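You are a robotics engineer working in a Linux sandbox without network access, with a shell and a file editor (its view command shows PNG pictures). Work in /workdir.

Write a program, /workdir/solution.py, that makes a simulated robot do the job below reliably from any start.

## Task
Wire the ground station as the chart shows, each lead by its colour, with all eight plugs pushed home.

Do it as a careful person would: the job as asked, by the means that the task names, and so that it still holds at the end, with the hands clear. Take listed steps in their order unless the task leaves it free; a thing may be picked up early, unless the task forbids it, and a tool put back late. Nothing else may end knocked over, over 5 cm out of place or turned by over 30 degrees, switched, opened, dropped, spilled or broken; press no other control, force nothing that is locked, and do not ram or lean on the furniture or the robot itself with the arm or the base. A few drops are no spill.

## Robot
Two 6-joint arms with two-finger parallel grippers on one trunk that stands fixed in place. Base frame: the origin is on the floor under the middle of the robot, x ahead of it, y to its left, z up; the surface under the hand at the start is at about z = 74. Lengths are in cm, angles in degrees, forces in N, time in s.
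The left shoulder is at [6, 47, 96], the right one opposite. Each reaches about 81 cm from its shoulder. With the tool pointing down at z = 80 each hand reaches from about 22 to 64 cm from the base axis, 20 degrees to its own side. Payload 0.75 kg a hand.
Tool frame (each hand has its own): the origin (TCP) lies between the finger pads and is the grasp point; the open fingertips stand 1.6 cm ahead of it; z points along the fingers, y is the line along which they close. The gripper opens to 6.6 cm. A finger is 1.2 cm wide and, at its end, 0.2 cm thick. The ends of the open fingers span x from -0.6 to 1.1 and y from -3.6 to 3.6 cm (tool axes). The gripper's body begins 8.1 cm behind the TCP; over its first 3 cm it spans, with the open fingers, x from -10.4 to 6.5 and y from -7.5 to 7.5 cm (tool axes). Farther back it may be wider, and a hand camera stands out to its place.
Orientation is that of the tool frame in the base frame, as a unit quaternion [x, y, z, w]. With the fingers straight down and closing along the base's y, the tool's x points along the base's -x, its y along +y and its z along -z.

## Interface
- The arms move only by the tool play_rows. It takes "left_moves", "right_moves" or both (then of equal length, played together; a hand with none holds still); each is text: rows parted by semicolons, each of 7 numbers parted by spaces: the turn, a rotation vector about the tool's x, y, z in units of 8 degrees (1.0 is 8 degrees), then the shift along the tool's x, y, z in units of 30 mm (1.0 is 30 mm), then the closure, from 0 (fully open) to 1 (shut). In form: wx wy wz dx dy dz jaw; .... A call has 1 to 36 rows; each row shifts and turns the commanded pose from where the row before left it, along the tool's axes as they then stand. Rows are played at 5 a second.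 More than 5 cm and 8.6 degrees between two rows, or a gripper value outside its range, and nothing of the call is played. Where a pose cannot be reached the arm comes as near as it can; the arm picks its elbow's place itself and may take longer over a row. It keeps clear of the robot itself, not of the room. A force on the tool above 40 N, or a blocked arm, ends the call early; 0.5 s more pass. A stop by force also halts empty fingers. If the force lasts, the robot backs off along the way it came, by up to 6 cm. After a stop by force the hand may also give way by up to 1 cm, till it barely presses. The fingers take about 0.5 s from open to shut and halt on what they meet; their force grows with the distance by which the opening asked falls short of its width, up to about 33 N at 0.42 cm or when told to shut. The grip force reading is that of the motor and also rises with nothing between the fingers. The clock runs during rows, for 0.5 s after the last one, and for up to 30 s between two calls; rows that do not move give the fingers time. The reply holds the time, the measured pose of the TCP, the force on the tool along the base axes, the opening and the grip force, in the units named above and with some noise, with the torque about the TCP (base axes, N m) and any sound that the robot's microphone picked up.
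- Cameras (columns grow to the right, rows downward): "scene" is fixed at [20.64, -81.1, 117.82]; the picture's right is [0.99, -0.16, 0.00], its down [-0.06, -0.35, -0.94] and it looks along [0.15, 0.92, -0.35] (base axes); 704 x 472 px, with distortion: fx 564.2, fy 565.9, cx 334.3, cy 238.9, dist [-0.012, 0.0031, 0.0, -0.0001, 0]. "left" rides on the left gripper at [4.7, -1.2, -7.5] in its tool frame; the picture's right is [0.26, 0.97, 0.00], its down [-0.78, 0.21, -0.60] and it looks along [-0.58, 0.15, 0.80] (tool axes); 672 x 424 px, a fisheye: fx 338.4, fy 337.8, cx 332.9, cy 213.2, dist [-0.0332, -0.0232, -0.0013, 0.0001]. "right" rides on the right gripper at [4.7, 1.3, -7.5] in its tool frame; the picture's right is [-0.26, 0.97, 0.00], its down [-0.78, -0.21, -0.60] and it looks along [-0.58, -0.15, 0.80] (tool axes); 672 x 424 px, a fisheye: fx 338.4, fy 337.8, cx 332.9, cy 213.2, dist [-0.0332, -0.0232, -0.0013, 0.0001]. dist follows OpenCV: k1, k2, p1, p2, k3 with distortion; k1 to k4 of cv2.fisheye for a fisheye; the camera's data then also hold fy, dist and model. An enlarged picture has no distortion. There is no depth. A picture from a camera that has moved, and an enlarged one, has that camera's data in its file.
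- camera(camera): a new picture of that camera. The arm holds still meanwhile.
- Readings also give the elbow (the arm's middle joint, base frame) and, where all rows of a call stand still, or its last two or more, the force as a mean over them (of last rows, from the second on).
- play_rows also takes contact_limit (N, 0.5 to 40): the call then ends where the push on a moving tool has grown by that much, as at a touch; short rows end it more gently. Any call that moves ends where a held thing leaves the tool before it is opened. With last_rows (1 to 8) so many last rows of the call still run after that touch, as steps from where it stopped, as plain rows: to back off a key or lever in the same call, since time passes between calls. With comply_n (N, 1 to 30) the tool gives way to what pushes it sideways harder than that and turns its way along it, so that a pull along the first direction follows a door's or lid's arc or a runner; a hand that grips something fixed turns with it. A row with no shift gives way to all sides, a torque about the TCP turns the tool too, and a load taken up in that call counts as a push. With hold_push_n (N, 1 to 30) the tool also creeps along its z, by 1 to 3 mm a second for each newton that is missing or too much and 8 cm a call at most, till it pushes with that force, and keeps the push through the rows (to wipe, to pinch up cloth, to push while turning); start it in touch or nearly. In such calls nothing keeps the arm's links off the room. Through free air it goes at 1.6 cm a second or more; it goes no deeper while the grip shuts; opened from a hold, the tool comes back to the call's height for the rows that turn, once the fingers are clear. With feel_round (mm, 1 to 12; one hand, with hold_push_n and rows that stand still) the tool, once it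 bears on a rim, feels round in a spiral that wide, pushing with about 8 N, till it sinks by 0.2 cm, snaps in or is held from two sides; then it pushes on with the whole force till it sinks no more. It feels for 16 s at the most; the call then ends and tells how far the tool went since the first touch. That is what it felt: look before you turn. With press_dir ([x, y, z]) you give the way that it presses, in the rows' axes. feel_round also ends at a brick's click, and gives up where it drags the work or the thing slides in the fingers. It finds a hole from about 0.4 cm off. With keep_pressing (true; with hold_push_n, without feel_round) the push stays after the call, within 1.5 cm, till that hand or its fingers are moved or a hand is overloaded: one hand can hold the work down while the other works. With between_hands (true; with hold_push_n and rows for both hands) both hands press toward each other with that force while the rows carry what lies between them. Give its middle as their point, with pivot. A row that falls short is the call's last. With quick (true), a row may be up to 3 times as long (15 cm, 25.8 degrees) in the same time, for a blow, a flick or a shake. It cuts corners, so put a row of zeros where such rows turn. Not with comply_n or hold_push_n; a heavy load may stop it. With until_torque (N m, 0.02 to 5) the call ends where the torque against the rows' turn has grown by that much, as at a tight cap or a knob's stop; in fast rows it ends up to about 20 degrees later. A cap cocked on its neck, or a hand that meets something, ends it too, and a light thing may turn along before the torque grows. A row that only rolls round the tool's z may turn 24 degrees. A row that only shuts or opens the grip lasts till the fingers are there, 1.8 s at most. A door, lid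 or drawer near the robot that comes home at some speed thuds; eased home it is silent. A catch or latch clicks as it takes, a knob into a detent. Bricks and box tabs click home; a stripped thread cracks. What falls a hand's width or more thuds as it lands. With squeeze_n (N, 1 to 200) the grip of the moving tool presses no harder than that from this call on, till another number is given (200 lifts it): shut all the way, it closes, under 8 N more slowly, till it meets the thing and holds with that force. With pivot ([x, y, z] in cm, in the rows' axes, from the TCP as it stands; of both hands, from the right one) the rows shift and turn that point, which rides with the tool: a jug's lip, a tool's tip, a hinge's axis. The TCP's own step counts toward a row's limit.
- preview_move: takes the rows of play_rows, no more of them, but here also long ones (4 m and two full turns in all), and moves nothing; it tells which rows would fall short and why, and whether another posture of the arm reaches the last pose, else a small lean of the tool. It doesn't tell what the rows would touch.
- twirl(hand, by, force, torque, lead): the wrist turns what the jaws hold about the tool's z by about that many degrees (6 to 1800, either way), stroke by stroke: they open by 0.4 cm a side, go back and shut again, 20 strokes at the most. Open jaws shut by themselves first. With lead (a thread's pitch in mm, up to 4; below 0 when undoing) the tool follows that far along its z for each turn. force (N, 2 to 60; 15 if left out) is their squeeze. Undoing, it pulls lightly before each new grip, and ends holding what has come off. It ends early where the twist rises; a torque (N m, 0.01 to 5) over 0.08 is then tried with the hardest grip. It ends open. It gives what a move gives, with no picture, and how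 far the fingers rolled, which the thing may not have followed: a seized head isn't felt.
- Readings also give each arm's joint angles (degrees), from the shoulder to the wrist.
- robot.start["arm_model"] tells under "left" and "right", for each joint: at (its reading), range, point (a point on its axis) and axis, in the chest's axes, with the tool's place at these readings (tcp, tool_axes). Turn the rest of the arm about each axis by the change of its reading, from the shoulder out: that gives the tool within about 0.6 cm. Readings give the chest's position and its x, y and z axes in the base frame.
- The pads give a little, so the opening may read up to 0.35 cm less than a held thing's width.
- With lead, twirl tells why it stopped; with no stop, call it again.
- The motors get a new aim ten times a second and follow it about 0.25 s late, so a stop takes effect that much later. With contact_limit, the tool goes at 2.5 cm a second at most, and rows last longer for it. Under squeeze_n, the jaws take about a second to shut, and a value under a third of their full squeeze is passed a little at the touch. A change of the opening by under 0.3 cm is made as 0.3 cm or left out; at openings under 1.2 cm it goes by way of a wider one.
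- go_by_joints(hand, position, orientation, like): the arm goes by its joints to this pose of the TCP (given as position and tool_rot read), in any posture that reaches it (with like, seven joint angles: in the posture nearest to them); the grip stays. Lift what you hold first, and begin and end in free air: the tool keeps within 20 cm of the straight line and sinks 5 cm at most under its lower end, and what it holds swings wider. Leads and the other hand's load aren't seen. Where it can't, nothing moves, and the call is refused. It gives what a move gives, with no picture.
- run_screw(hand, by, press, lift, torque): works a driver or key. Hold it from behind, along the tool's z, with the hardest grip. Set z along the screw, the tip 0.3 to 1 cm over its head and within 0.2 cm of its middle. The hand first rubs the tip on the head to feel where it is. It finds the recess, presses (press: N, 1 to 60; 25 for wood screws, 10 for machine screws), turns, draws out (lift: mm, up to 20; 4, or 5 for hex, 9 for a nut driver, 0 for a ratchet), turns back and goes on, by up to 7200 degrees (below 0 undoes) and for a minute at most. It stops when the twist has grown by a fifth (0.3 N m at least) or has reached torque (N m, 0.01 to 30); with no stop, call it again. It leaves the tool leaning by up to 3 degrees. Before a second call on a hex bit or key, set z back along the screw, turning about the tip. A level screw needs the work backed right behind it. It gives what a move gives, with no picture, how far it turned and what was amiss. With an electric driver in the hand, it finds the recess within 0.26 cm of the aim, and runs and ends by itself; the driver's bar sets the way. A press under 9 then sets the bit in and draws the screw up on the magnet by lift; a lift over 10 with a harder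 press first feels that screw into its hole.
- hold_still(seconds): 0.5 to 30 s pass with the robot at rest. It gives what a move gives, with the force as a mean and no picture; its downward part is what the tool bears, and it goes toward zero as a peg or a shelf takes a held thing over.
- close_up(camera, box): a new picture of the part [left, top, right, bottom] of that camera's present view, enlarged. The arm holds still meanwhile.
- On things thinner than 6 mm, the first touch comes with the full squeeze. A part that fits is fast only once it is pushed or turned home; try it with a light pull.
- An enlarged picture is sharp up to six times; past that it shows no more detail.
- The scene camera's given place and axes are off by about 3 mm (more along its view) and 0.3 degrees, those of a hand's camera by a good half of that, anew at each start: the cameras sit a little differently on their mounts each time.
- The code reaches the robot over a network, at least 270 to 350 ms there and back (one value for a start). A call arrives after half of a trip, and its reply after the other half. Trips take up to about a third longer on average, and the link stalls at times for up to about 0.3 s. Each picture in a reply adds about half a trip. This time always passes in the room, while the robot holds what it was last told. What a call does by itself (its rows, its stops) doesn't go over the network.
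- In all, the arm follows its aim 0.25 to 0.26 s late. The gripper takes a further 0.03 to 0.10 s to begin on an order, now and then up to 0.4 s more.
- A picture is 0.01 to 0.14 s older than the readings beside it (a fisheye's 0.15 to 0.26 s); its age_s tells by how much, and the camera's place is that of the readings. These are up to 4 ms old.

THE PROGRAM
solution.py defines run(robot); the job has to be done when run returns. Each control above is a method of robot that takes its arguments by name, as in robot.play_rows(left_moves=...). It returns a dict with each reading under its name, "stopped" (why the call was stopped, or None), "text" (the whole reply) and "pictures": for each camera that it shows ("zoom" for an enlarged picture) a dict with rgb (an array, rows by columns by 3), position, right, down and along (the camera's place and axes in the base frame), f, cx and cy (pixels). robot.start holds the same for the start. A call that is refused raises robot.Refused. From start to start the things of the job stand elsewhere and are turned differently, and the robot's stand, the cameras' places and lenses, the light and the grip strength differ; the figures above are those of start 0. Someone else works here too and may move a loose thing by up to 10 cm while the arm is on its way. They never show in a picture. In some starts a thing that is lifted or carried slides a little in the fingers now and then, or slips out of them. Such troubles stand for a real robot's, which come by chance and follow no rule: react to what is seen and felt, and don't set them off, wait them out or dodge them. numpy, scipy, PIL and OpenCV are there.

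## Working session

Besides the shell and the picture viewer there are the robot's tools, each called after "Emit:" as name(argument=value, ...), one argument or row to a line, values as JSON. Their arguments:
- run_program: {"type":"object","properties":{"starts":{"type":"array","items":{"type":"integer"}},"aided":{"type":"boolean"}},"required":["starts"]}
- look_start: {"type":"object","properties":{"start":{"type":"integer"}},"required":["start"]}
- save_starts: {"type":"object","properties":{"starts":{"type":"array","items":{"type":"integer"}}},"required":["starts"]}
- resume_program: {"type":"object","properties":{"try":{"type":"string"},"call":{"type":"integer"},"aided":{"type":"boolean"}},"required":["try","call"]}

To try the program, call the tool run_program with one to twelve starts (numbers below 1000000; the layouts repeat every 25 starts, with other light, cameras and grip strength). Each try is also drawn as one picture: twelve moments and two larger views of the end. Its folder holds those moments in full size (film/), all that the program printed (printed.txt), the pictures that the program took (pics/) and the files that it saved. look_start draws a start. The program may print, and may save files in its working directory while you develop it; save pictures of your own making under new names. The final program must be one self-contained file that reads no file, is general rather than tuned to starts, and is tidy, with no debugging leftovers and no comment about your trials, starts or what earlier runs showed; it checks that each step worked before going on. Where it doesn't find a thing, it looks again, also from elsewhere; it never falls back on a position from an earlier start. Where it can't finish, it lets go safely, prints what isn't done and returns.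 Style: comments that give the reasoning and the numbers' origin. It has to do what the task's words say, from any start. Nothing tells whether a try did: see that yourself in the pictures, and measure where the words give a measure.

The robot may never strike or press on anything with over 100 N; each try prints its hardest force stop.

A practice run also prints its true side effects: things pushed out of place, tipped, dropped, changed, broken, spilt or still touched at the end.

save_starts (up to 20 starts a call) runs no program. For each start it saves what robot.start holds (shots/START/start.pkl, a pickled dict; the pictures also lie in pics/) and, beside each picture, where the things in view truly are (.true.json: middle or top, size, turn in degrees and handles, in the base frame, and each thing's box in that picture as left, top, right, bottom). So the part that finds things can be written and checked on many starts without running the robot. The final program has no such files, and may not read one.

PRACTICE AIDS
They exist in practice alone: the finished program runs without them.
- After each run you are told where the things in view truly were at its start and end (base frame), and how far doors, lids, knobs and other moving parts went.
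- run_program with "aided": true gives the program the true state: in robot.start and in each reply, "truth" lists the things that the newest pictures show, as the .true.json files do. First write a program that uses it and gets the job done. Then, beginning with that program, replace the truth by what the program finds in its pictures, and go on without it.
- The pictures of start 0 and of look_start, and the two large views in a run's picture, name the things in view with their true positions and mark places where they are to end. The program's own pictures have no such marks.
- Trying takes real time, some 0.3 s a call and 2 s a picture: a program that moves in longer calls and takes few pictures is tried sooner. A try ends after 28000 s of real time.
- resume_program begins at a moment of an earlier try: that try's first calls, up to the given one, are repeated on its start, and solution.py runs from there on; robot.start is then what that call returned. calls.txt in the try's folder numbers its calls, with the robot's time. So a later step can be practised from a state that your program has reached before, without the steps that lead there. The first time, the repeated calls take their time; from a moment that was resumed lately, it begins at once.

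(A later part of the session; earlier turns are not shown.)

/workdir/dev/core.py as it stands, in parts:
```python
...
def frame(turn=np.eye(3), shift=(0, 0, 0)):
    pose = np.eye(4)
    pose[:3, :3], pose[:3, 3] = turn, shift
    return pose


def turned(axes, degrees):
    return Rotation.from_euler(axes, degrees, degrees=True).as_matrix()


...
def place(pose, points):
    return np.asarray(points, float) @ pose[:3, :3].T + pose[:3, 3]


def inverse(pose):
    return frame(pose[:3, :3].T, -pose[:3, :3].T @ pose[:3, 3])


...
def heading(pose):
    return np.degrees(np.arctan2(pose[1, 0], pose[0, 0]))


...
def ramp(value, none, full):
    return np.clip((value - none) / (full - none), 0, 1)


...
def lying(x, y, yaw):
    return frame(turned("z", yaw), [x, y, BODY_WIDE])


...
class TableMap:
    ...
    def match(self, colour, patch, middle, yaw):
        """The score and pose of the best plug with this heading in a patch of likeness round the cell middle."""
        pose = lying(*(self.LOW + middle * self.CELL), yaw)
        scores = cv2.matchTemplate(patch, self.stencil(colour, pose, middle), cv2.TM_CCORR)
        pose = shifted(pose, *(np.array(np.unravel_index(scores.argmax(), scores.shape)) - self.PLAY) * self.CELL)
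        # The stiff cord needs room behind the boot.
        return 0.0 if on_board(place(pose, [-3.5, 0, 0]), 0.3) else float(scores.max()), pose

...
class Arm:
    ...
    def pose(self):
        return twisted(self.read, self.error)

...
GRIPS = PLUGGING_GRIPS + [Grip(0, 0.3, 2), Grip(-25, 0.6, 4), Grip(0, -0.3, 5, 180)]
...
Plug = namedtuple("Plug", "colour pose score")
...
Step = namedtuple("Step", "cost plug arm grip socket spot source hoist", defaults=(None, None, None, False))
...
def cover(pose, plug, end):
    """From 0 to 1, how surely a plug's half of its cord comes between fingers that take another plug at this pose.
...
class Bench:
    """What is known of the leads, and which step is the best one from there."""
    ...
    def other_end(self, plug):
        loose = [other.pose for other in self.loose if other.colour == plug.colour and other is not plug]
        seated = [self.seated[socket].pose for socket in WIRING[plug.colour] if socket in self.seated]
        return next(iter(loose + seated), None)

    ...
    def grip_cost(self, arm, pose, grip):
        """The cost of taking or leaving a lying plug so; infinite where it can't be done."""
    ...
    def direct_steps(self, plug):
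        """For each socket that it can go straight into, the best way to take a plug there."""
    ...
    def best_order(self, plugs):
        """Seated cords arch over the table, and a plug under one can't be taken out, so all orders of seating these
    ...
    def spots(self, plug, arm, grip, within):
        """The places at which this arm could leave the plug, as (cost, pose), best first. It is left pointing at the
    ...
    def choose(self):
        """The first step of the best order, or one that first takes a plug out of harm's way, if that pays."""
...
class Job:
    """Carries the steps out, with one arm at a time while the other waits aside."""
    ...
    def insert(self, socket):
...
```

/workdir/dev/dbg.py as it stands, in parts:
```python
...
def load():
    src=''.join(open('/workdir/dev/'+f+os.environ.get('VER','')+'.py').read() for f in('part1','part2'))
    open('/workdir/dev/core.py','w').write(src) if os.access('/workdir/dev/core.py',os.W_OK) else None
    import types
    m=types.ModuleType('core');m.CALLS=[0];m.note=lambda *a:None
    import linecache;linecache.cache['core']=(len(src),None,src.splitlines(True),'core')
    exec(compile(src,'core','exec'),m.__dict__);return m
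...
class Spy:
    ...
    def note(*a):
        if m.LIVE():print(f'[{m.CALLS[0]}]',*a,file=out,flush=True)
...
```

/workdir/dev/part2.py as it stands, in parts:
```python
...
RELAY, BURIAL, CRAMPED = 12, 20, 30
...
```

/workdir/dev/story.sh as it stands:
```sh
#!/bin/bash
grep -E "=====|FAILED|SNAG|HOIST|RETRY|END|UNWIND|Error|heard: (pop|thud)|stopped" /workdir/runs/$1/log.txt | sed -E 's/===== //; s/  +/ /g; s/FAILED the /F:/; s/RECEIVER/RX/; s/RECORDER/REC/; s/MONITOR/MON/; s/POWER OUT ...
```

```bash
cd /workdir; cat > dev/relaystat.py <<'E'
import glob,re,numpy as np,collections,sys
R=[]
for f in sorted(glob.glob('runs/0*/log.txt')):
    run=f.split('/')[1]
    if int(run[:3])<int(sys.argv[1]) or 'start' not in run:continue
    L=open(f).read().splitlines();loose=[];nstep=0
    def parse(l):return [(c,float(x),float(y),float(h),float(s)) for c,x,y,h,s in re.findall(r'(\w+)\((-?\d+),(-?\d+),(-?\d+):([\d.]+)\)',l)]
    for i,l in enumerate(L):
        if '] loose' in l:loose=parse(l)
        if '=====' in l:nstep+=1
        m=re.match(r'\[(\d+)\] ===== (\w+) \[\s*(\S+)\s+(\S+?)\s*\] (\w+) (-?\d+) \[\s*(\S+)\s+(\S+?)\s*\]',l)
        if not m:continue
        c=m[2];p=np.array([float(m[3]),float(m[4])]);s=np.array([float(m[7]),float(m[8])])
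        me=min((q for q in loose if q[0]==c),key=lambda q:np.hypot(q[1]-p[0],q[2]-p[1]),default=None)
        if not me:continue
        got=False;after=None;fail=False
        for k in L[i+1:]:
            if 'FAILED' in k:fail=True;break
            if '] width' in k:got=True
            if got and '] loose' in k:after=parse(k)
            if '=====' in k:break
        if fail or not after:continue
        res=min((q for q in after if q[0]==c),key=lambda q:np.hypot(q[1]-s[0],q[2]-s[1]),default=(c,99,99,0,0))
        h=np.radians(me[3]);d=s-p;back=-(d@[np.cos(h),np.sin(h)]);side=d@[-np.sin(h),np.cos(h)]
        off=np.hypot(res[1]-s[0],res[2]-s[1])
        R.append((run,nstep,c,int(m[6]),me[3],back,side,off,res[3],res[4],int(run.split('start')[1].split('_')[0])%25,p,s))
early=[r for r in R if r[3]>=0 and abs(r[4])<60]
print(len(R),len(early))
for lo,hi in((-30,-3),(-3,0),(0,2),(2,4),(4,6),(6,8),(8,10),(10,12),(12,30)):
    for name,sel in(('early',lambda r:r[1]<=4),('late',lambda r:r[1]>4)):
        G=[r for r in early if lo<=r[5]<hi and sel(r)]
        if G:print(f'back {lo}..{hi} {name} n={len(G)} bad={np.mean([r[7]>2.5 or abs(r[8])>40 for r in G]):.2f} off={np.median([r[7] for r in G]):.1f} |h|={np.median([abs(r[8]) for r in G]):.0f} layouts',dict(collections.Counter(r[10] for r in G)))
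for r in early:
    if r[5]>=6 and r[1]<=4:print(r[0][:14],r[1],r[2],'h',r[4],'back %.1f side %.1f'%r[5:7],'-> off %.1f h %d s %.2f'%r[7:10],r[11],r[12])
E
python dev/relaystat.py 18
```

```text
216 180
back -30..-3 early n=1 bad=1.00 off=1.1 |h|=42 layouts {9: 1}
back -30..-3 late n=19 bad=0.42 off=0.5 |h|=21 layouts {6: 2, 10: 1, 11: 1, 21: 5, 7: 1, 5: 1, 2: 4, 24: 1, 20: 1, 16: 2}
back -3..0 early n=10 bad=0.70 off=1.1 |h|=45 layouts {3: 1, 8: 2, 14: 1, 7: 5, 24: 1}
back -3..0 late n=7 bad=0.43 off=1.1 |h|=12 layouts {2: 1, 12: 1, 21: 1, 24: 1, 16: 1, 7: 2}
back 0..2 early n=13 bad=0.31 off=1.0 |h|=21 layouts {20: 3, 8: 1, 9: 1, 14: 2, 13: 1, 16: 2, 24: 1, 17: 1, 7: 1}
back 0..2 late n=6 bad=0.67 off=1.4 |h|=48 layouts {5: 1, 15: 1, 0: 1, 7: 1, 2: 1, 16: 1}
back 2..4 early n=10 bad=0.30 off=1.1 |h|=18 layouts {13: 1, 24: 2, 1: 1, 20: 4, 16: 1, 18: 1}
back 2..4 late n=13 bad=0.54 off=1.1 |h|=39 layouts {2: 3, 20: 2, 19: 1, 7: 4, 16: 1, 11: 2}
back 4..6 early n=17 bad=0.24 off=0.5 |h|=6 layouts {4: 1, 9: 1, 11: 5, 19: 2, 21: 2, 0: 2, 8: 2, 12: 1, 16: 1}
back 4..6 late n=13 bad=0.46 off=1.1 |h|=39 layouts {15: 2, 0: 1, 18: 1, 19: 1, 13: 1, 7: 5, 16: 2}
back 6..8 early n=18 bad=0.06 off=0.0 |h|=8 layouts {12: 3, 7: 1, 17: 3, 1: 1, 2: 1, 16: 1, 21: 6, 24: 1, 20: 1}
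back 6..8 late n=9 bad=0.56 off=1.1 |h|=45 layouts {12: 1, 21: 2, 23: 2, 2: 1, 7: 1, 16: 2}
back 8..10 early n=4 bad=0.00 off=1.1 |h|=21 layouts {22: 2, 2: 2}
back 8..10 late n=6 bad=0.00 off=0.8 |h|=21 layouts {11: 1, 21: 4, 24: 1}
back 10..12 early n=4 bad=0.75 off=2.0 |h|=34 layouts {2: 1, 4: 1, 16: 1, 0: 1}
back 10..12 late n=2 bad=0.50 off=1.1 |h|=38 layouts {20: 1, 16: 1}
back 12..30 early n=22 bad=0.36 off=1.1 |h|=36 layouts {10: 2, 1: 1, 16: 9, 17: 6, 18: 1, 20: 1, 4: 1, 5: 1}
back 12..30 late n=6 bad=0.50 off=1.5 |h|=40 layouts {5: 1, 0: 2, 13: 1, 21: 1, 16: 1}
018_start27 4 red h -30.0 back 11.2 side 18.2 -> off 2.0 h 45 s 0.96 [-10.4   2.6] [-11.  24.]
018_start35 1 black h 12.0 back 16.5 side -9.8 -> off 1.1 h -36 s 0.93 [-4.9 17.5] [-19.    4.5]
018_start37 1 red h 9.0 back 6.5 side 8.9 -> off 0.0 h 24 s 0.96 [-7.2 13.2] [-15.  21.]
018_start7 2 black h -36.0 back 7.6 side 2.9 -> off 0.0 h 0 s 0.93 [-12.5  14.2] [-17.  21.]
020_start26 1 red h -24.0 back 15.8 side 7.6 -> off 1.0 h 21 s 0.92 [-5.7  7.6] [-17.  21.]
020_start41 1 black h 36.0 back 19.8 side -0.4 -> off 2.7 h -21 s 0.88 [-3.2 16.5] [-19.    4.5]
020_start41 4 red h -30.0 back 12.1 side 18.0 -> off 1.0 h 69 s 0.97 [-11.5   2.3] [-13.  24.]
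020_start42 1 black h 12.0 back 15.3 side -14.0 -> off 1.1 h -27 s 0.91 [-6.9 18.4] [-19.    1.5]
020_start42 4 yellow h 0.0 back 7.3 side 4.9 -> off 0.5 h 12 s 0.88 [-3.7 -9.4] [-11.   -4.5]
020_start43 2 black h -54.0 back 12.1 side 4.1 -> off 0.0 h -6 s 0.76 [-15.2   8.8] [-19.  21.]
020_start45 3 black h 9.0 back 12.1 side -16.3 -> off 3.6 h -45 s 0.95 [-11.6  21. ] [-21.   3.]
020_start47 3 red h 6.0 back 8.9 side 8.4 -> off 1.1 h 21 s 0.90 [-3.3  9.1] [-13.   16.5]
022_start51 3 yellow h -15.0 back 6.1 side 4.2 -> off 0.5 h 12 s 0.91 [ -8.2 -10.1] [-13.   -4.5]
022_start72 3 red h 6.0 back 8.9 side 8.5 -> off 1.1 h 21 s 0.98 [-3.3  9. ] [-13.   16.5]
024_start102 4 black h -3.0 back 9.2 side -7.6 -> off 1.0 h -27 s 0.88 [-5.4 16.1] [-15.   9.]
024_start104 1 black h 21.0 back 16.0 side -8.1 -> off 1.4 h -33 s 0.89 [-3.  19.3] [-15.   6.]
024_start104 3 black h -51.0 back 10.3 side 11.9 -> off 1.0 h 9 s 0.87 [-13.8   5.5] [-11.  21.]
024_start105 4 yellow h 54.0 back 13.1 side -4.2 -> off 1.0 h 33 s 0.85 [-10.7   7.1] [-15.  -6.]
024_start110 1 black h 18.0 back 15.4 side -8.7 -> off 1.1 h -27 s 0.92 [-5.  17.5] [-17.    4.5]
024_start112 1 red h 9.0 back 7.2 side 4.5 -> off 1.1 h 9 s 0.92 [-7.2 13.2] [-15.   16.5]
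024_start116 1 black h 33.0 back 15.6 side -2.4 -> off 2.2 h -15 s 0.79 [-3.2 16.5] [-15.   6.]
024_start116 4 red h -33.0 back 12.0 side 16.1 -> off 2.1 h 48 s 0.96 [-11.7   2.5] [-13.   22.5]
024_start117 1 black h 12.0 back 12.8 side -11.3 -> off 1.1 h -36 s 0.86 [-6.8 18.2] [-17.    4.5]
024_start117 4 yellow h 0.0 back 7.3 side 4.8 -> off 0.5 h 12 s 0.70 [-3.7 -9.3] [-11.   -4.5]
027_start200 4 yellow h 15.0 back 11.1 side 10.0 -> off 3.6 h 24 s 0.86 [ -3.7 -12.8] [-17.  -6.]
027_start202 4 red h -30.0 back 6.7 side 3.3 -> off 0.0 h -3 s 0.93 [-6.9  8.8] [-11.  15.]
027_start216 1 black h 33.0 back 15.7 side -2.3 -> off 6.4 h 15 s 0.90 [-3.1 16.5] [-15.   6.]
027_start216 3 black h -12.0 back 7.7 side -10.2 -> off 10.6 h 18 s 0.82 [-9.3 11.4] [-19.   3.]
027_start221 2 yellow h -27.0 back 7.9 side 3.4 -> off 0.0 h 0 s 0.85 [-9.5 -6.6] [-15.   0.]
033_start216 1 black h 33.0 back 12.4 side 2.7 -> off 2.2 h -69 s 0.85 [-3.1 16.5] [-15.  12.]
033_start221 2 yellow h -27.0 back 7.9 side 3.4 -> off 0.0 h 0 s 0.85 [-9.5 -6.6] [-15.   0.]
033_start224 2 yellow h -24.0 back 6.6 side 3.6 -> off 1.0 h 9 s 0.99 [ -8.4 -12. ] [-13.  -6.]
033_start317 1 black h 15.0 back 13.5 side -10.7 -> off 1.1 h -36 s 0.76 [-6.7 18.3] [-17.    4.5]
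033_start342 1 black h 12.0 back 12.9 side -11.3 -> off 1.1 h -36 s 0.82 [-6.7 18.2] [-17.    4.5]
033_start362 1 red h 9.0 back 7.2 side 4.5 -> off 0.5 h 3 s 0.97 [-7.2 13.2] [-15.   16.5]
033_start377 4 black h -3.0 back 9.0 side -10.6 -> off 0.0 h -18 s 0.92 [-5.5 16.1] [-15.   6.]
037_start1017 1 black h 15.0 back 13.5 side -10.7 -> off 1.1 h -39 s 0.78 [-6.7 18.3] [-17.    4.5]
037_start1017 4 yellow h -3.0 back 7.5 side 2.9 -> off 0.0 h 9 s 0.86 [-3.7 -9.3] [-11.  -6.]
038_start1041 1 black h 36.0 back 15.7 side -1.6 -> off 2.2 h -9 s 0.74 [-3.2 16.5] [-15.   6.]
038_start1042 1 black h 12.0 back 12.8 side -11.3 -> off 1.1 h -36 s 0.78 [-6.8 18.2] [-17.    4.5]
038_start1045 1 red h -12.0 back 6.4 side 3.6 -> off 0.0 h 9 s 0.96 [-9.5  1.2] [-15.   6.]
038_start1046 2 yellow h -27.0 back 7.8 side 3.3 -> off 0.0 h 3 s 0.90 [-9.6 -6.5] [-15.   0.]
038_start1066 1 black h 33.0 back 14.0 side 0.1 -> off 3.2 h -93 s 0.59 [-3.2 16.5] [-15.   9.]
038_start1071 2 yellow h -27.0 back 7.8 side 3.3 -> off 0.0 h 3 s 0.89 [-9.6 -6.5] [-15.   0.]
038_start1091 1 black h 33.0 back 12.3 side 2.7 -> off 2.2 h -90 s 0.76 [-3.2 16.5] [-15.  12.]
038_start1096 2 yellow h -27.0 back 7.9 side 3.3 -> off 0.0 h 0 s 0.74 [-9.5 -6.5] [-15.   0.]
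038_start1116 1 black h 33.0 back 12.4 side 2.8 -> off 2.2 h -78 s 0.81 [-3.1 16.4] [-15.  12.]
038_start1121 2 yellow h -27.0 back 7.7 side 3.3 -> off 0.0 h 6 s 0.70 [-9.6 -6.4] [-15.   0.]
```

```bash
cd /workdir; for r in 020_start41 024_start116 027_start216 033_start216; do echo $r; dev/story.sh $r | cut -c1-700; done; cat dev/mock.py; sed -n '/def spots/,/def relay(/p' dev/part2.py | head -30 | grep -n "#"; ls dev
```

```text
020_start41
[3] black [-3.2 16.5] L35 [-19. 4.5];[20] red [-10. 9.2] L25 P B;[22] F:moved;[22] red [-11.5 4.9] L15 P B;[54] red [-11.5 2.3] L25 [-13. 24.];[68] white [-11.6 -23.7] R15 REC AV OUT;[101] yellow [-11.1 -11. ] R25 RX AV OUT;[134] white [-11.8 -16.4] R25 MON AV IN;[166] yellow [-11.7 -3.7] R15 REC AV IN;[197] black [-7.1 23.5] L25 P A;[230] black [-12.1 11.3] R35 MON DC IN;[261] red [-9.7 23.9] L25 RX DC IN;[264] F:moved;[266] red [-12.2 19.5] L15 RX DC IN;[270] SNAG P A 0.0 0.78;[279] F:drag;[281] red [-11.8 25.3] L35 RX DC IN;[337] END 8;
024_start116
[3] black [-3.2 16.5] L35 [-15. 6.];[27] red [-10.9 7.2] L25 P B;[59] black [-11.3 12.3] L25 [-17. 4.5];[73] red [-11.7 2.5] L25 [-13. 22.5];[87] yellow [-11.1 -10.9] R25 RX AV OUT;[120] white [-11.8 -16.7] R15 MON AV IN;[152] white [-11. -23.5] R25 REC AV OUT;[182] yellow [-11.3 -3.3] R15 REC AV IN;[217] black [-13.1 12.3] R25 MON DC IN;[249] red [-11. 14.1] L0 [-11. 7.5];[264] red [-10.4 10.7] L15 RX DC IN;[276] F:drag;[278] red [-15.3 10.5] R25 RX DC IN;[292] F:drag;[294] red [-10.7 9.1] L25 RX DC IN;[307] F:drag;[309] red [-15.9 10.3] R35 RX DC IN;[322] F:drag;[324] black [-11.9 14.3] L25 [-15. 21.];[329] SNAG P B 0.0 0.78;[337] thud;[337] F:drag;[339] red [-11.8 11.9] L35 RX DC IN;[371]
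027_start216
[3] black [-3.1 16.5] L35 [-15. 6.];[32] red [-10.8 7.1] L25 P B;[65] black [-9.3 11.4] L25 [-19. 3.];[79] red [-11.6 2.5] L25 [-7. 9.];[93] yellow [-11.4 -11. ] R25 RX AV OUT;[127] white [-11.8 -16.6] R15 MON AV IN;[159] white [-11. -23.5] R25 REC AV OUT;[189] yellow [-11.3 -3.4] R15 REC AV IN;[220] black [-11.5 10.8] R25 MON DC IN;[253] red [-7. 9.1] L25 RX DC IN;[256] F:moved;[256] yellow RX AV OUT R25 [-7. 3.];[266] pop;[288] yellow REC AV IN R15 [ -9. -25.5];[300] pop;[302] HOIST [ -8. -16. 41.];[311] red P B L25 [-7. 27.];[324] pop;[326] HOIST [-16. 14. 41.];[335] red [-13.6 13.9] L15 RX DC IN;[361] STOP force;[362] RETRY;[398] black [-13.4 18.9] L25 P A;[430] red [-6.6 26.6] L25 P B;[
033_start216
[3] black [-3.1 16.5] L35 [-15. 12.];[22] black [-13.2 12.6] L25 [-17. 4.5];[24] F:moved;[24] black [-13.5 12.6] L15 [-19. 1.5];[26] F:moved;[26] black [-12.7 12.7] R-25 [-19. 1.5];[39] F:drag;[42] black [-16.9 15.7] L0 [-17. 7.5];[67] red [-10.7 8.9] L25 P B;[99] red [-11.5 2.3] L25 [-7. 9.];[113] yellow [-11.2 -10.9] R25 RX AV OUT;[146] white [-11.8 -16.6] R15 MON AV IN;[178] white [-11. -23.6] R25 REC AV OUT;[209] yellow [-11.3 -3.1] R15 REC AV IN;[241] black [-18.9 15. ] L25 MON DC IN;[252] F:plug sits badly in the fingers;[272] yellow RX AV OUT R25 [-11. 4.5];[283] pop;[304] black [-7.1 21.7] L35 [-9. 12.];[312] HOIST [-8. 24. 41.];[323] yellow [-10.4 4.1] R25 RX AV OUT;[353] black [-8.
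"""kinematic mock with stale pictures and random troubles: catches plain errors"""
import sys,os,pickle,json,random;sys.path.insert(0,'/workdir/dev')
import dbg,numpy as np,cv2
from scipy.spatial.transform import Rotation
n=int(sys.argv[1]);trouble=float(sys.argv[2]);random.seed(n)
os.makedirs(f'/tmp/mock{n}',exist_ok=True);os.chdir(f'/tmp/mock{n}')
class R:
    class Refused(Exception):pass
    def __init__(s):
        s.start=pickle.load(open(f'/workdir/shots/{n}/start.pkl','rb'));s.now={k:v for k,v in s.start.items() if k not in('pictures','arm_model')};s.job=None;s.push=0
    def reply(s,**k):return {**s.now,'stopped':None,'text':'','pictures':{},**k}
    def play_rows(s,**k):
        (name,text),=k.items();h=name.split('_')[0];m=s.m
        P=m.frame(Rotation.from_quat(s.now[h+'_tool_rot']).as_matrix(),s.now[h+'_position'])
        s.before=P;P=getattr(s,h,P)
        for row in text.split(';'):
            r=np.array(row.split(),float);assert np.linalg.norm(r[:3])*8<8.6 and np.linalg.norm(r[3:6])*3<5 and 0<=r[6]<=1,r
            P=P@m.frame(m.rotation(r[:3]*8),r[3:6]*3)
        arm=[a for a in s.job.arms if a.side==h][0];setattr(s,h,P)
        j=arm.solve(arm.base@P,arm.joints);P=m.inverse(arm.base)@m.twisted(arm.base@P,-arm.forward(j)[1][:,:3]@arm.lag)
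        s.now.update({h+'_tool_rot':Rotation.from_matrix(P[:3,:3]).as_quat(),h+'_position':P[:3,3],h+'_joint angles':list(j),h+'_width':max(1.28,6.6*(1-r[6]))})
        caller=[f.name for f in __import__('traceback').extract_stack()]
        if 'push' in caller and 'strain' in caller:
            Q=m.inverse(arm.base)@m.shifted(arm.base@s.before,x=0.3);s.now.update({h+'_tool_rot':Rotation.from_matrix(Q[:3,:3]).as_quat(),h+'_position':Q[:3,3]})
            if random.random()<0.3:return s.reply(heard='snap')
        if random.random()<trouble/10:setattr(s,h,P);return s.reply(stopped='mock stop',heard='pop')
        return s.reply()
    def camera(s,camera):return s.reply(pictures={camera:s.start['pictures'][camera]})
    def close_up(s,camera,box):return s.reply(pictures={'zoom':s.start['pictures'][camera]})
    def go_by_joints(s,**k):raise s.Refused('mock')
r=R()
def entry(m,spy):
    r.m=m;init=m.Job.__init__;sp=m.Job.spot_plugs;fp=m.fit_plug;co=m.Job.carry_out;ca=m.Job.cord_across;world=[]
    def init2(job,robot):
        init(job,robot);r.job=job
        T=[t for t in json.load(open(f'/workdir/shots/{n}/pics/000_scene.true.json'))['things'] if 'plug' in t['name']]
        for t,c in zip(T,['red']*2+['black']*2+['yellow']*2+['white']*2):
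            P=job.arms[0].base@m.frame(m.turned('z',t['yaw']+90),t['centre']);world.append(m.Plug(c,m.lying(*P[:2,3],m.heading(P)),1))
    def sp2(job):
        sp(job);job.bench.loose=[]
        for c in m.WIRING:job.bench.loose+=[p._replace() for p in world if p.colour==c][:len(job.bench.free_sockets(c))]
        if trouble and len(job.bench.seated)>=3 and not job.bench.hoists:job.bench.loose=job.bench.loose[1:]
    def fp2(view,colour,prior,doubt,*a,**k):
        f,_=fp(view,colour,prior,doubt);return f._replace(pose=prior,step=np.eye(6)[0]*(-0.6 if random.random()<trouble else 0)),0.9
    def co2(job,step):
        co(job,step)
        if not step.source:
            p=min([p for p in world if p.colour==step.plug.colour],key=lambda p:m.apart(p.pose,step.plug.pose));world[:]=[q for q in world if q is not p]+[p]
        else:p=[p for p in world if p.colour==step.plug.colour][-1]
        if step.spot is not None:world[:]=[p._replace(pose=step.spot)]+[q for q in world if q is not p]
    def ca2(job,*a):
        ca(job,*a);return random.choice(list(job.bench.seated)) if job.bench.seated and random.random()<trouble else None
    m.Job.__init__,m.Job.spot_plugs,m.fit_plug,m.Job.carry_out,m.Job.cord_across=init2,sp2,fp2,co2,ca2
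    m.Arm.learn=lambda a,f:setattr(a,'oriented',True);si=m.Job.sight
    m.Job.sight=lambda j,s:(si(j,s),setattr(j.arm,'oriented',True),random.random()>2*trouble)[2]
    m.run(spy)
dbg.run(r,entry,keep=True)
os.system('grep -E "=====|FAILED|END|HOIST" log.txt | cut -c1-100|tail -%s; grep -A40 Traceback log.txt | tail -12'%(sys.argv[3] if sys.argv[3:] else 3))
10:            # The farther from the sockets, the less sure is where the cords will come to lie.
12:            # A cord that is laid across another is dragged along when that one is spread out to its sockets.
13:            # One that is laid across its own other end drags that along at once.
16:            # The cord has to reach, with its bends.
L.sh
__pycache__
build.py
carve.py
carve2.py
col.py
core.py
dbg.py
fake.py
fallback_v8.py
final.py
final_v11.py
final_v12.py
final_v13.py
fing.pkl
gaps.py
kin.py
lastzoom.py
lg.sh
lib0.py
lib1.py
mock.py
ov.py
part1.py
part1_v10.py
part1_v11.py
part1_v12.py
part1_v13.py
part1_v2.py
part1_v3.py
part1_v4.py
part1_v5.py
part1_v6.py
part1_v7.py
part1_v8.py
part1_v9.py
part2.py
part2_v1.py
part2_v10.py
part2_v11.py
part2_v12.py
part2_v13.py
part2_v2.py
part2_v3.py
part2_v4.py
part2_v5.py
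part2_v6.py
part2_v7.py
part2_v8.py
part2_v9.py
pick.py
plugposes.pkl
re_cords.py
re_roll.py
re_tau.py
relaystat.py
sfm.py
sfm2.py
sfm3.py
sheet.py
stations.pkl
story.sh
survey.py
t_aim.py
t_ba.py
t_bad.py
t_bad2.py
t_blk.py
t_blk2.py
t_cal.py
t_chk.py
t_cmp.py
t_cord.py
t_cover.py
t_det.py
t_find.py
t_fing.py
t_follow.py
t_gain.py
t_hand.py
t_info.py
t_joint.py
t_joint2.py
t_k.py
t_kal.py
t_lay.py
t_map.py
t_miss.py
t_or.py
t_over.py
t_plan.py
t_plug.py
t_plug2.py
t_rim.py
t_same.py
t_scene.py
t_show.py
t_snag.py
t_st2.py
t_st3.py
t_st4.py
t_station.py
t_txt.py
tl.py
tools.py
tp.py
view.py
vis.py
wire.py
wrapper.py
```

```bash
cd /workdir; cat dev/t_plan.py; ls shots | tr '\n' ' ' | cut -c1-400
```

```text
import sys;sys.path.insert(0,'/workdir/dev')
import dbg,pickle,numpy as np,time,json
m=dbg.load();m.note=lambda *a:None;m.SHOW=lambda *a:None
class R:Refused=Exception
for n in map(int,sys.argv[1:]) if sys.argv[1:] else range(25):
    r=R();r.start=pickle.load(open(f'/workdir/shots/{n}/start.pkl','rb'));job=m.Job(r);b=job.bench;base=job.arms[0].base
    T=[t for t in json.load(open(f'/workdir/shots/{n}/pics/000_scene.true.json'))['things'] if 'plug' in t['name']]
    if len(T)!=8:print(n,'only',len(T));continue
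    for t,c in zip(T,['red']*2+['black']*2+['yellow']*2+['white']*2):
        P=base@m.frame(m.turned('z',t['yaw']+90),t['centre']);b.loose.append(m.Plug(c,m.lying(*P[:2,3],m.heading(P)),1))
    out=[];t0=time.time()
    for _ in range(14):
        if not b.loose:break
        before=b.best_order(b.loose)[3];s=b.choose()
        if s is None:out.append('NONE');break
        k=[i for i,p in enumerate(b.loose) if p is s.plug][0];b.loose.pop(k)
        tag=f'{s.plug.colour[0]}{s.plug.pose[1,3]:.0f}{s.arm.side[0].upper()}'+(f'!{before[k]:.1f}' if before[k]>0.05 else '')
        if s.socket:b.seated[s.socket]=m.Seat(m.in_socket(s.socket),s.arm,s.grip);out.append(tag+f'>{m.SOCKETS[s.socket]:.0f}'+(f'({s.cost:.0f})' if s.cost>4 else ''))
        else:b.loose.append(s.plug._replace(pose=s.spot));out.append('['+tag+f'>{s.spot[0,3]:.0f},{s.spot[1,3]:.0f}]')
    print(n,' '.join(out),round(time.time()-t0,1))
0 1 10 11 12 13 14 15 16 17 18 19 2 20 21 22 224 23 24 3 300 301 302 303 304 305 306 307 308 309 310 311 312 313 314 315 316 317 318 319 320 321 322 323 324 325 326 327 328 329 330 331 332 333 334 335 336 337 338 339 340 341 342 343 344 345 346 347 348 349 350 351 352 353 354 355 356 357 358 359 360 361 362 363 364 365 366 367 368 369 370 371 372 373 374 375 376 377 378 379 380 381 382 383 384 385
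```

View /workdir/runs/036_start1016/pics/008_left.png

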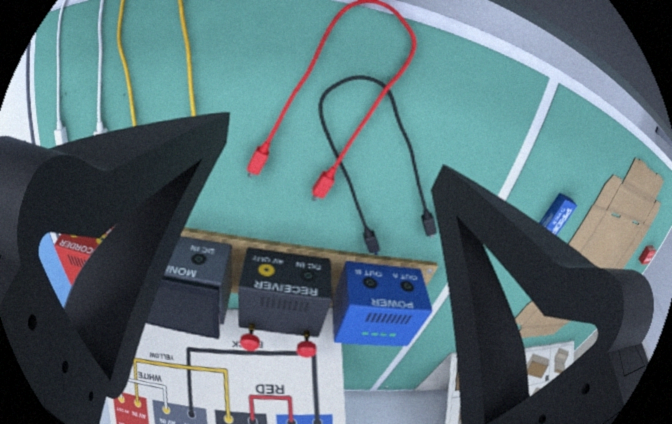

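```bash
cd /workdir; (VER=_v13 python dev/t_plan.py > /tmp/p13.txt &) ; python - <<'E'
p='/workdir/dev/part2.py';s=open(p).read()
a='''            # The cord has to reach, with its bends.
'''
assert s.count(a)==1
s=s.replace(a,'''            # Pushed more than 10 cm back along itself, a cord buckles into a loop that flips the released plug.
            ahead, aside, _ = place(inverse(plug.pose), spot[:3, 3])
            cost += RELAY * ramp(ahead, -9, -12) * ramp(abs(aside), 9, 4)
'''+a)
open(p,'w').write(s)
E
python dev/t_plan.py > /tmp/p14.txt; sleep 20; cat /tmp/p13.txt; diff <(sed 's/ [0-9.]*$//' /tmp/p13.txt) <(sed 's/ [0-9.]*$//' /tmp/p14.txt)
```

```text
0 r9L>17 r2R>10 y-5R>5 [y-12R>-7,-4] w-16R>-9 w-23R>-22 y-4R>-17 b23L>22 [b31L>-17,4] b4R>-3 3.8
1 [b15L>-13,21] r7L>17 r1L>10 y-11R>5 w-20R>-9 y-4R>-17 w-26R>-22 b21L>-3 b22L>22 11.0
2 [b17L>-17,4] r9L>17 r3L>10 w-19R>-22 y-9R>-17 w-12R>-9 y-2R>5 b23L>22 b4R>-3 13.3
3 b20L>22 [b14L>-7,27] r9L>17 r2R>10 y-11R>5 w-16R>-9 y-4R>-17 w-23R>-22 b27L>-3(12) 8.7
4 [b20L>-15,6] r9L>17 r2L>10 y-11R>5 w-18R>-9 y-4R>-17 w-24R>-22 b26L>22 b6R!0.2>-3 21.1
5 w-13R>-9 w-19R>-22 y1R>-17 [y9R>-13,-4] b14L>-3(12) r11L>17 r4L>10 y-4R>5 b21L>22 5.8
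6 w-16R>-9 w-23R>-22 y1R>-17 y8L>5 b15L>-3(11) r13L>10 r21L>17 b21L!0.1>22 0.9
7 [b15L>-21,21] r10R>17(4) r5R>10 y-10R>5 [y-4R>-7,-2] w-15R>-9 w-21R>-22 y-2R>-17 b21R>-3 b21L>22 22.4
8 [w-18R>-13,-20] y-1R>-17 b20L>-3(6) r10L>17 r3R>10 y-8R>5 b26L>22 w-20R>-9 w-25R>-22 20.3
9 b16L>22 r13L>17 [b9R>-7,-2] r5R>10 y-5R>5 b-2R>-3 y-12R>-17 w-20R>-9 w-26R>-22 4.8
10 [b18L>-17,4] r10L>17 r3L>10 y-10R>5 w-16R>-9 y-3R>-17 w-23R>-22 b25L>22 b4R>-3 17.6
11 [b17L>-11,21] r12L>17 r6L>10 y-1R>5 w-20R>-22 y-8R>-17 b21L>-3(10) b24L>22 NONE 11.7
12 r7L>10 y-10R>5 w-19R>-9 y-3R>-17 w-26R>-22 b19L>-3(10) r14L!0.1>17 b26L>22 0.9
13 [b19L>-17,6] r11L>17 r4R>10 y-9R>5 w-18R>-9 y-2R>-17 w-24R>-22 b25L>22 b6R!0.1>-3 21.8
14 [b16L>-17,4] r10L>17 r5R>10(6) y-8R>5 w-15R>-9 y-2R>-17 w-22R>-22 b23L>22 b4R>-3 48.8
15 r10L>17 b21L>22 r3R>10(4) y-6R>5 [b27L>-17,4] w-20R>-22 y-13R>-17 b4R>-3 w-27R>-9 2.0
16 [b16L>-17,4] r9L>17 r2L>10 y-11R>5 w-17R>-9 y-4R>-17 w-24R>-22 b22L>22 b4R>-3 23.6
17 [b18L>-17,4] r12L>17 r5L>10 y-9R>5 w-19R>-9 y-2R>-17 w-26R>-22 b26L>22 b4R>-3 16.5
18 b16L>22 [b9R>-17,4] r9R>17(4) r3R>10(4) w-20R>-22 y-9R>5 w-12R>-9 y-2R!0.1>-17 b4R>-3 19.2
19 [b18L>-17,6] r12L>17 r5R>10 y-11R>5 w-17R>-9 w-23R>-22 y-4R>-17 b24L>22 b6R!0.1>-3 24.6
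20 [r1R>-15,9] y-12R>5 w-17R>-9 y-5R>-17 w-23R>-22 b14L>-3(9) r9L!0.6>17 r8L>10 b21L>22 24.2
21 r7L>10 [y-7R>-13,-4] w-14R>-9 w-21R>-22 y-0R>5 y-4R>-17 b18L>-3(7) r13L!0.2>17 b25L>22 11.5
22 [r9R>-11,15] w-17R>-9 w-23R>-22 r2R>10 y1R>-17 y5R>5 b18R>-3 r15L>17 b24L>22 17.4
23 r14L>17 r7L>10 y-10R>5 w-17R>-9 y-3R>-17 w-24R>-22 b21L>22 [b29L>-17,4] b4R>-3 1.1
24 [b15L>-15,9] r3L>17 y-12R>5 w-17R>-9 y-5R!0.2>-17 w-23R>-22 b9R>-3 r9L>10 b22L>22 43.1
8c8
< 7 [b15L>-21,21] r10R>17(4) r5R>10 y-10R>5 [y-4R>-7,-2] w-15R>-9 w-21R>-22 y-2R>-17 b21R>-3 b21L>22
---
> 7 [b15L>-19,21] r10R>17(4) r5R>10 y-10R>5 [y-4R>-7,-2] w-15R>-9 w-21R>-22 y-2R>-17 b21R>-3 b21L>22
12c12
< 11 [b17L>-11,21] r12L>17 r6L>10 y-1R>5 w-20R>-22 y-8R>-17 b21L>-3(10) b24L>22 NONE
---
> 11 [b17L>-9,21] r12L>17 r6L>10 y-1R>5 w-20R>-22 y-8R>-17 b21L>-3(10) b24L>22 NONE
17,18c17,18
< 16 [b16L>-17,4] r9L>17 r2L>10 y-11R>5 w-17R>-9 y-4R>-17 w-24R>-22 b22L>22 b4R>-3
< 17 [b18L>-17,4] r12L>17 r5L>10 y-9R>5 w-19R>-9 y-2R>-17 w-26R>-22 b26L>22 b4R>-3
---
> 16 [r2R>-17,10] y-11R>5 w-17R>-9 y-4R>-17 w-24R>-22 b16L>-3(9) r10L!0.1>17 r9L>10 b22L>22
> 17 [b18L>-15,6] r12L>17 r5L>10 y-9R>5 w-19R>-9 y-2R>-17 w-26R>-22 b26L>22 b6R!0.2>-3
```

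```bash
cd /workdir; cat > dev/t_opt.py <<'E'
import sys;sys.path.insert(0,'/workdir/dev')
import dbg,pickle,numpy as np,time,json
m=dbg.load();m.note=lambda *a:None;m.SHOW=lambda *a:None
class R:Refused=Exception
n=int(sys.argv[1])
r=R();r.start=pickle.load(open(f'/workdir/shots/{n}/start.pkl','rb'));job=m.Job(r);b=job.bench;base=job.arms[0].base
T=[t for t in json.load(open(f'/workdir/shots/{n}/pics/000_scene.true.json'))['things'] if 'plug' in t['name']]
for t,c in zip(T,['red']*2+['black']*2+['yellow']*2+['white']*2):
    P=base@m.frame(m.turned('z',t['yaw']+90),t['centre']);b.loose.append(m.Plug(c,m.lying(*P[:2,3],m.heading(P)),1))
for p in b.loose:print(p.colour,p.pose[:2,3],round(m.heading(p.pose)))
print(b.best_order(b.loose)[:2])
for k in map(int,sys.argv[2:]):
    plug=b.loose[k];arm=job.arms[1]
    taking,grip=min((b.grip_cost(arm,plug.pose,g),g) for g in m.GRIPS);print(k,taking,grip)
    others=[o for o in b.loose if o is not plug];end=b.other_end(plug);out={}
    for c,spot in b.spots(plug,arm,grip,np.inf):
        x,y=spot[:2,3]
        if x in(-7,-11,-15,-19) and y>=0 and y%3==0:
            c2=b.grip_cost(arm,spot,grip)+6*sum(m.cover(o.pose,spot,end) for o in others)
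            out[x,y]=f'{c:.0f}+{c2:.0f}+{b.best_order(others+[plug._replace(pose=spot)])[0]:.0f}'
    print('    ',''.join(f'{y:>10}' for y in range(27,-1,-3)))
    for x in(-7,-11,-15,-19):print(f'{x:4}',''.join(f'{out.get((x,y),""):>10}' for y in range(27,-1,-3)))
E
python dev/t_opt.py 16 2 3
```

```text
red [-10.72   8.93] -18
red [-12.29   1.93] -19
black [-7.77 22.34] 33
black [-3.94 16.26] 32
yellow [-13.06  -4.28] 13
yellow [-11.44 -11.37] 12
white [-12.21 -17.07] 1
white [-12.08 -24.27] 1
(np.float64(42.42416541481962), 1)
2 0.0 Grip(tilt=25, along=-0.3, cost=0, turn=0)
             27        24        21        18        15        12         9         6         3         0
  -7     3+0+26                       11+0+48   12+2+40   19+6+38   23+6+36   22+5+25   22+8+22          
 -11     4+1+26                        3+0+53    4+0+40   13+4+43   30+6+32   27+1+25   30+6+22   36+9+22
 -15     6+2+29    5+0+46    5+0+43    5+0+55    9+0+46   17+0+44   28+0+31   22+0+14   29+4+22   30+1+22
 -19     8+5+32    7+3+42   10+3+43   17+3+53   18+3+53   18+3+45   18+3+30   24+3+12   22+3+11   23+3+19
3 1.0 Grip(tilt=35, along=-0.35, cost=1, turn=0)
             27        24        21        18        15        12         9         6         3         0
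  -7   64+45+20   31+9+18   17+9+19                        7+6+22   10+7+18    9+6+23    8+7+20  16+14+20
 -11   61+45+21   27+5+19   26+4+20    6+2+38    4+1+37   12+5+22   21+7+14   23+2+23   22+7+20   20+7+20
 -15   61+45+21   21+5+20   20+4+20   18+2+39    8+1+42   18+1+19   24+1+13   22+1+11   25+5+20   20+1+20
 -19  63+inf+22 22+inf+21 21+inf+20 19+inf+36 23+inf+42 17+inf+22 20+inf+14  20+inf+9  22+inf+8 19+inf+16
```

```bash
cd /workdir; cat > dev/forced.py <<'E'
"""Experiment: forced openings, then the planner; gives up after so many steps."""
import os,numpy as np
def variant(n):
    os.makedirs('/tmp/forced',exist_ok=True)
    for k in range(999):
        try:os.mkdir(f'/tmp/forced/{k}');return k%n
        except FileExistsError:pass
def make(V,limit=22):
  def entry(m,robot):
    v=variant(len(V));todo=list(V[v]);m.note('===== VARIANT',v);choose=m.Bench.choose;count=[0];co=m.Job.carry_out
    def choose2(b):
        if not todo:return choose(b)
        c,y,to=todo[0];plug=min((p for p in b.loose if p.colour==c),key=lambda p:abs(p.pose[1,3]-y))
        if isinstance(to,str):return b.direct_steps(plug).get(to) or choose(b)
        spot=m.lying(*to,0)
        cost,_,arm,grip=min((b.grip_cost(a,plug.pose,g)+b.grip_cost(a,spot,g),k,a,g) for k,(a,g) in enumerate(m.product(b.arms,m.GRIPS[:4])))
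        return m.Step(cost,plug,arm,grip,spot=spot)
    class Enough(Exception):pass
    def co2(job,step):
        count[0]+=1
        if count[0]>limit:raise Enough
        co(job,step)
        if todo:todo.pop(0)
    m.Bench.choose,m.Job.carry_out=choose2,co2
    try:m.run(robot)
    except Enough:m.note('END gave up')
  return entry
E
rm -rf /tmp/forced; cat > solution.py <<'E'
import sys; sys.path.insert(0,'/workdir/dev')
import dbg,forced
V=[[],[('black',22,(-9,28))],[('black',22,(-10,29)),('black',16,(-9,23))],[('black',22,'POWER OUT A')],[('red',9,'RECEIVER DC IN')],[('black',16,(-7,4))]]
def run(robot): dbg.run(robot,forced.make(V),keep=False)
E
```

```text
(no output)
```

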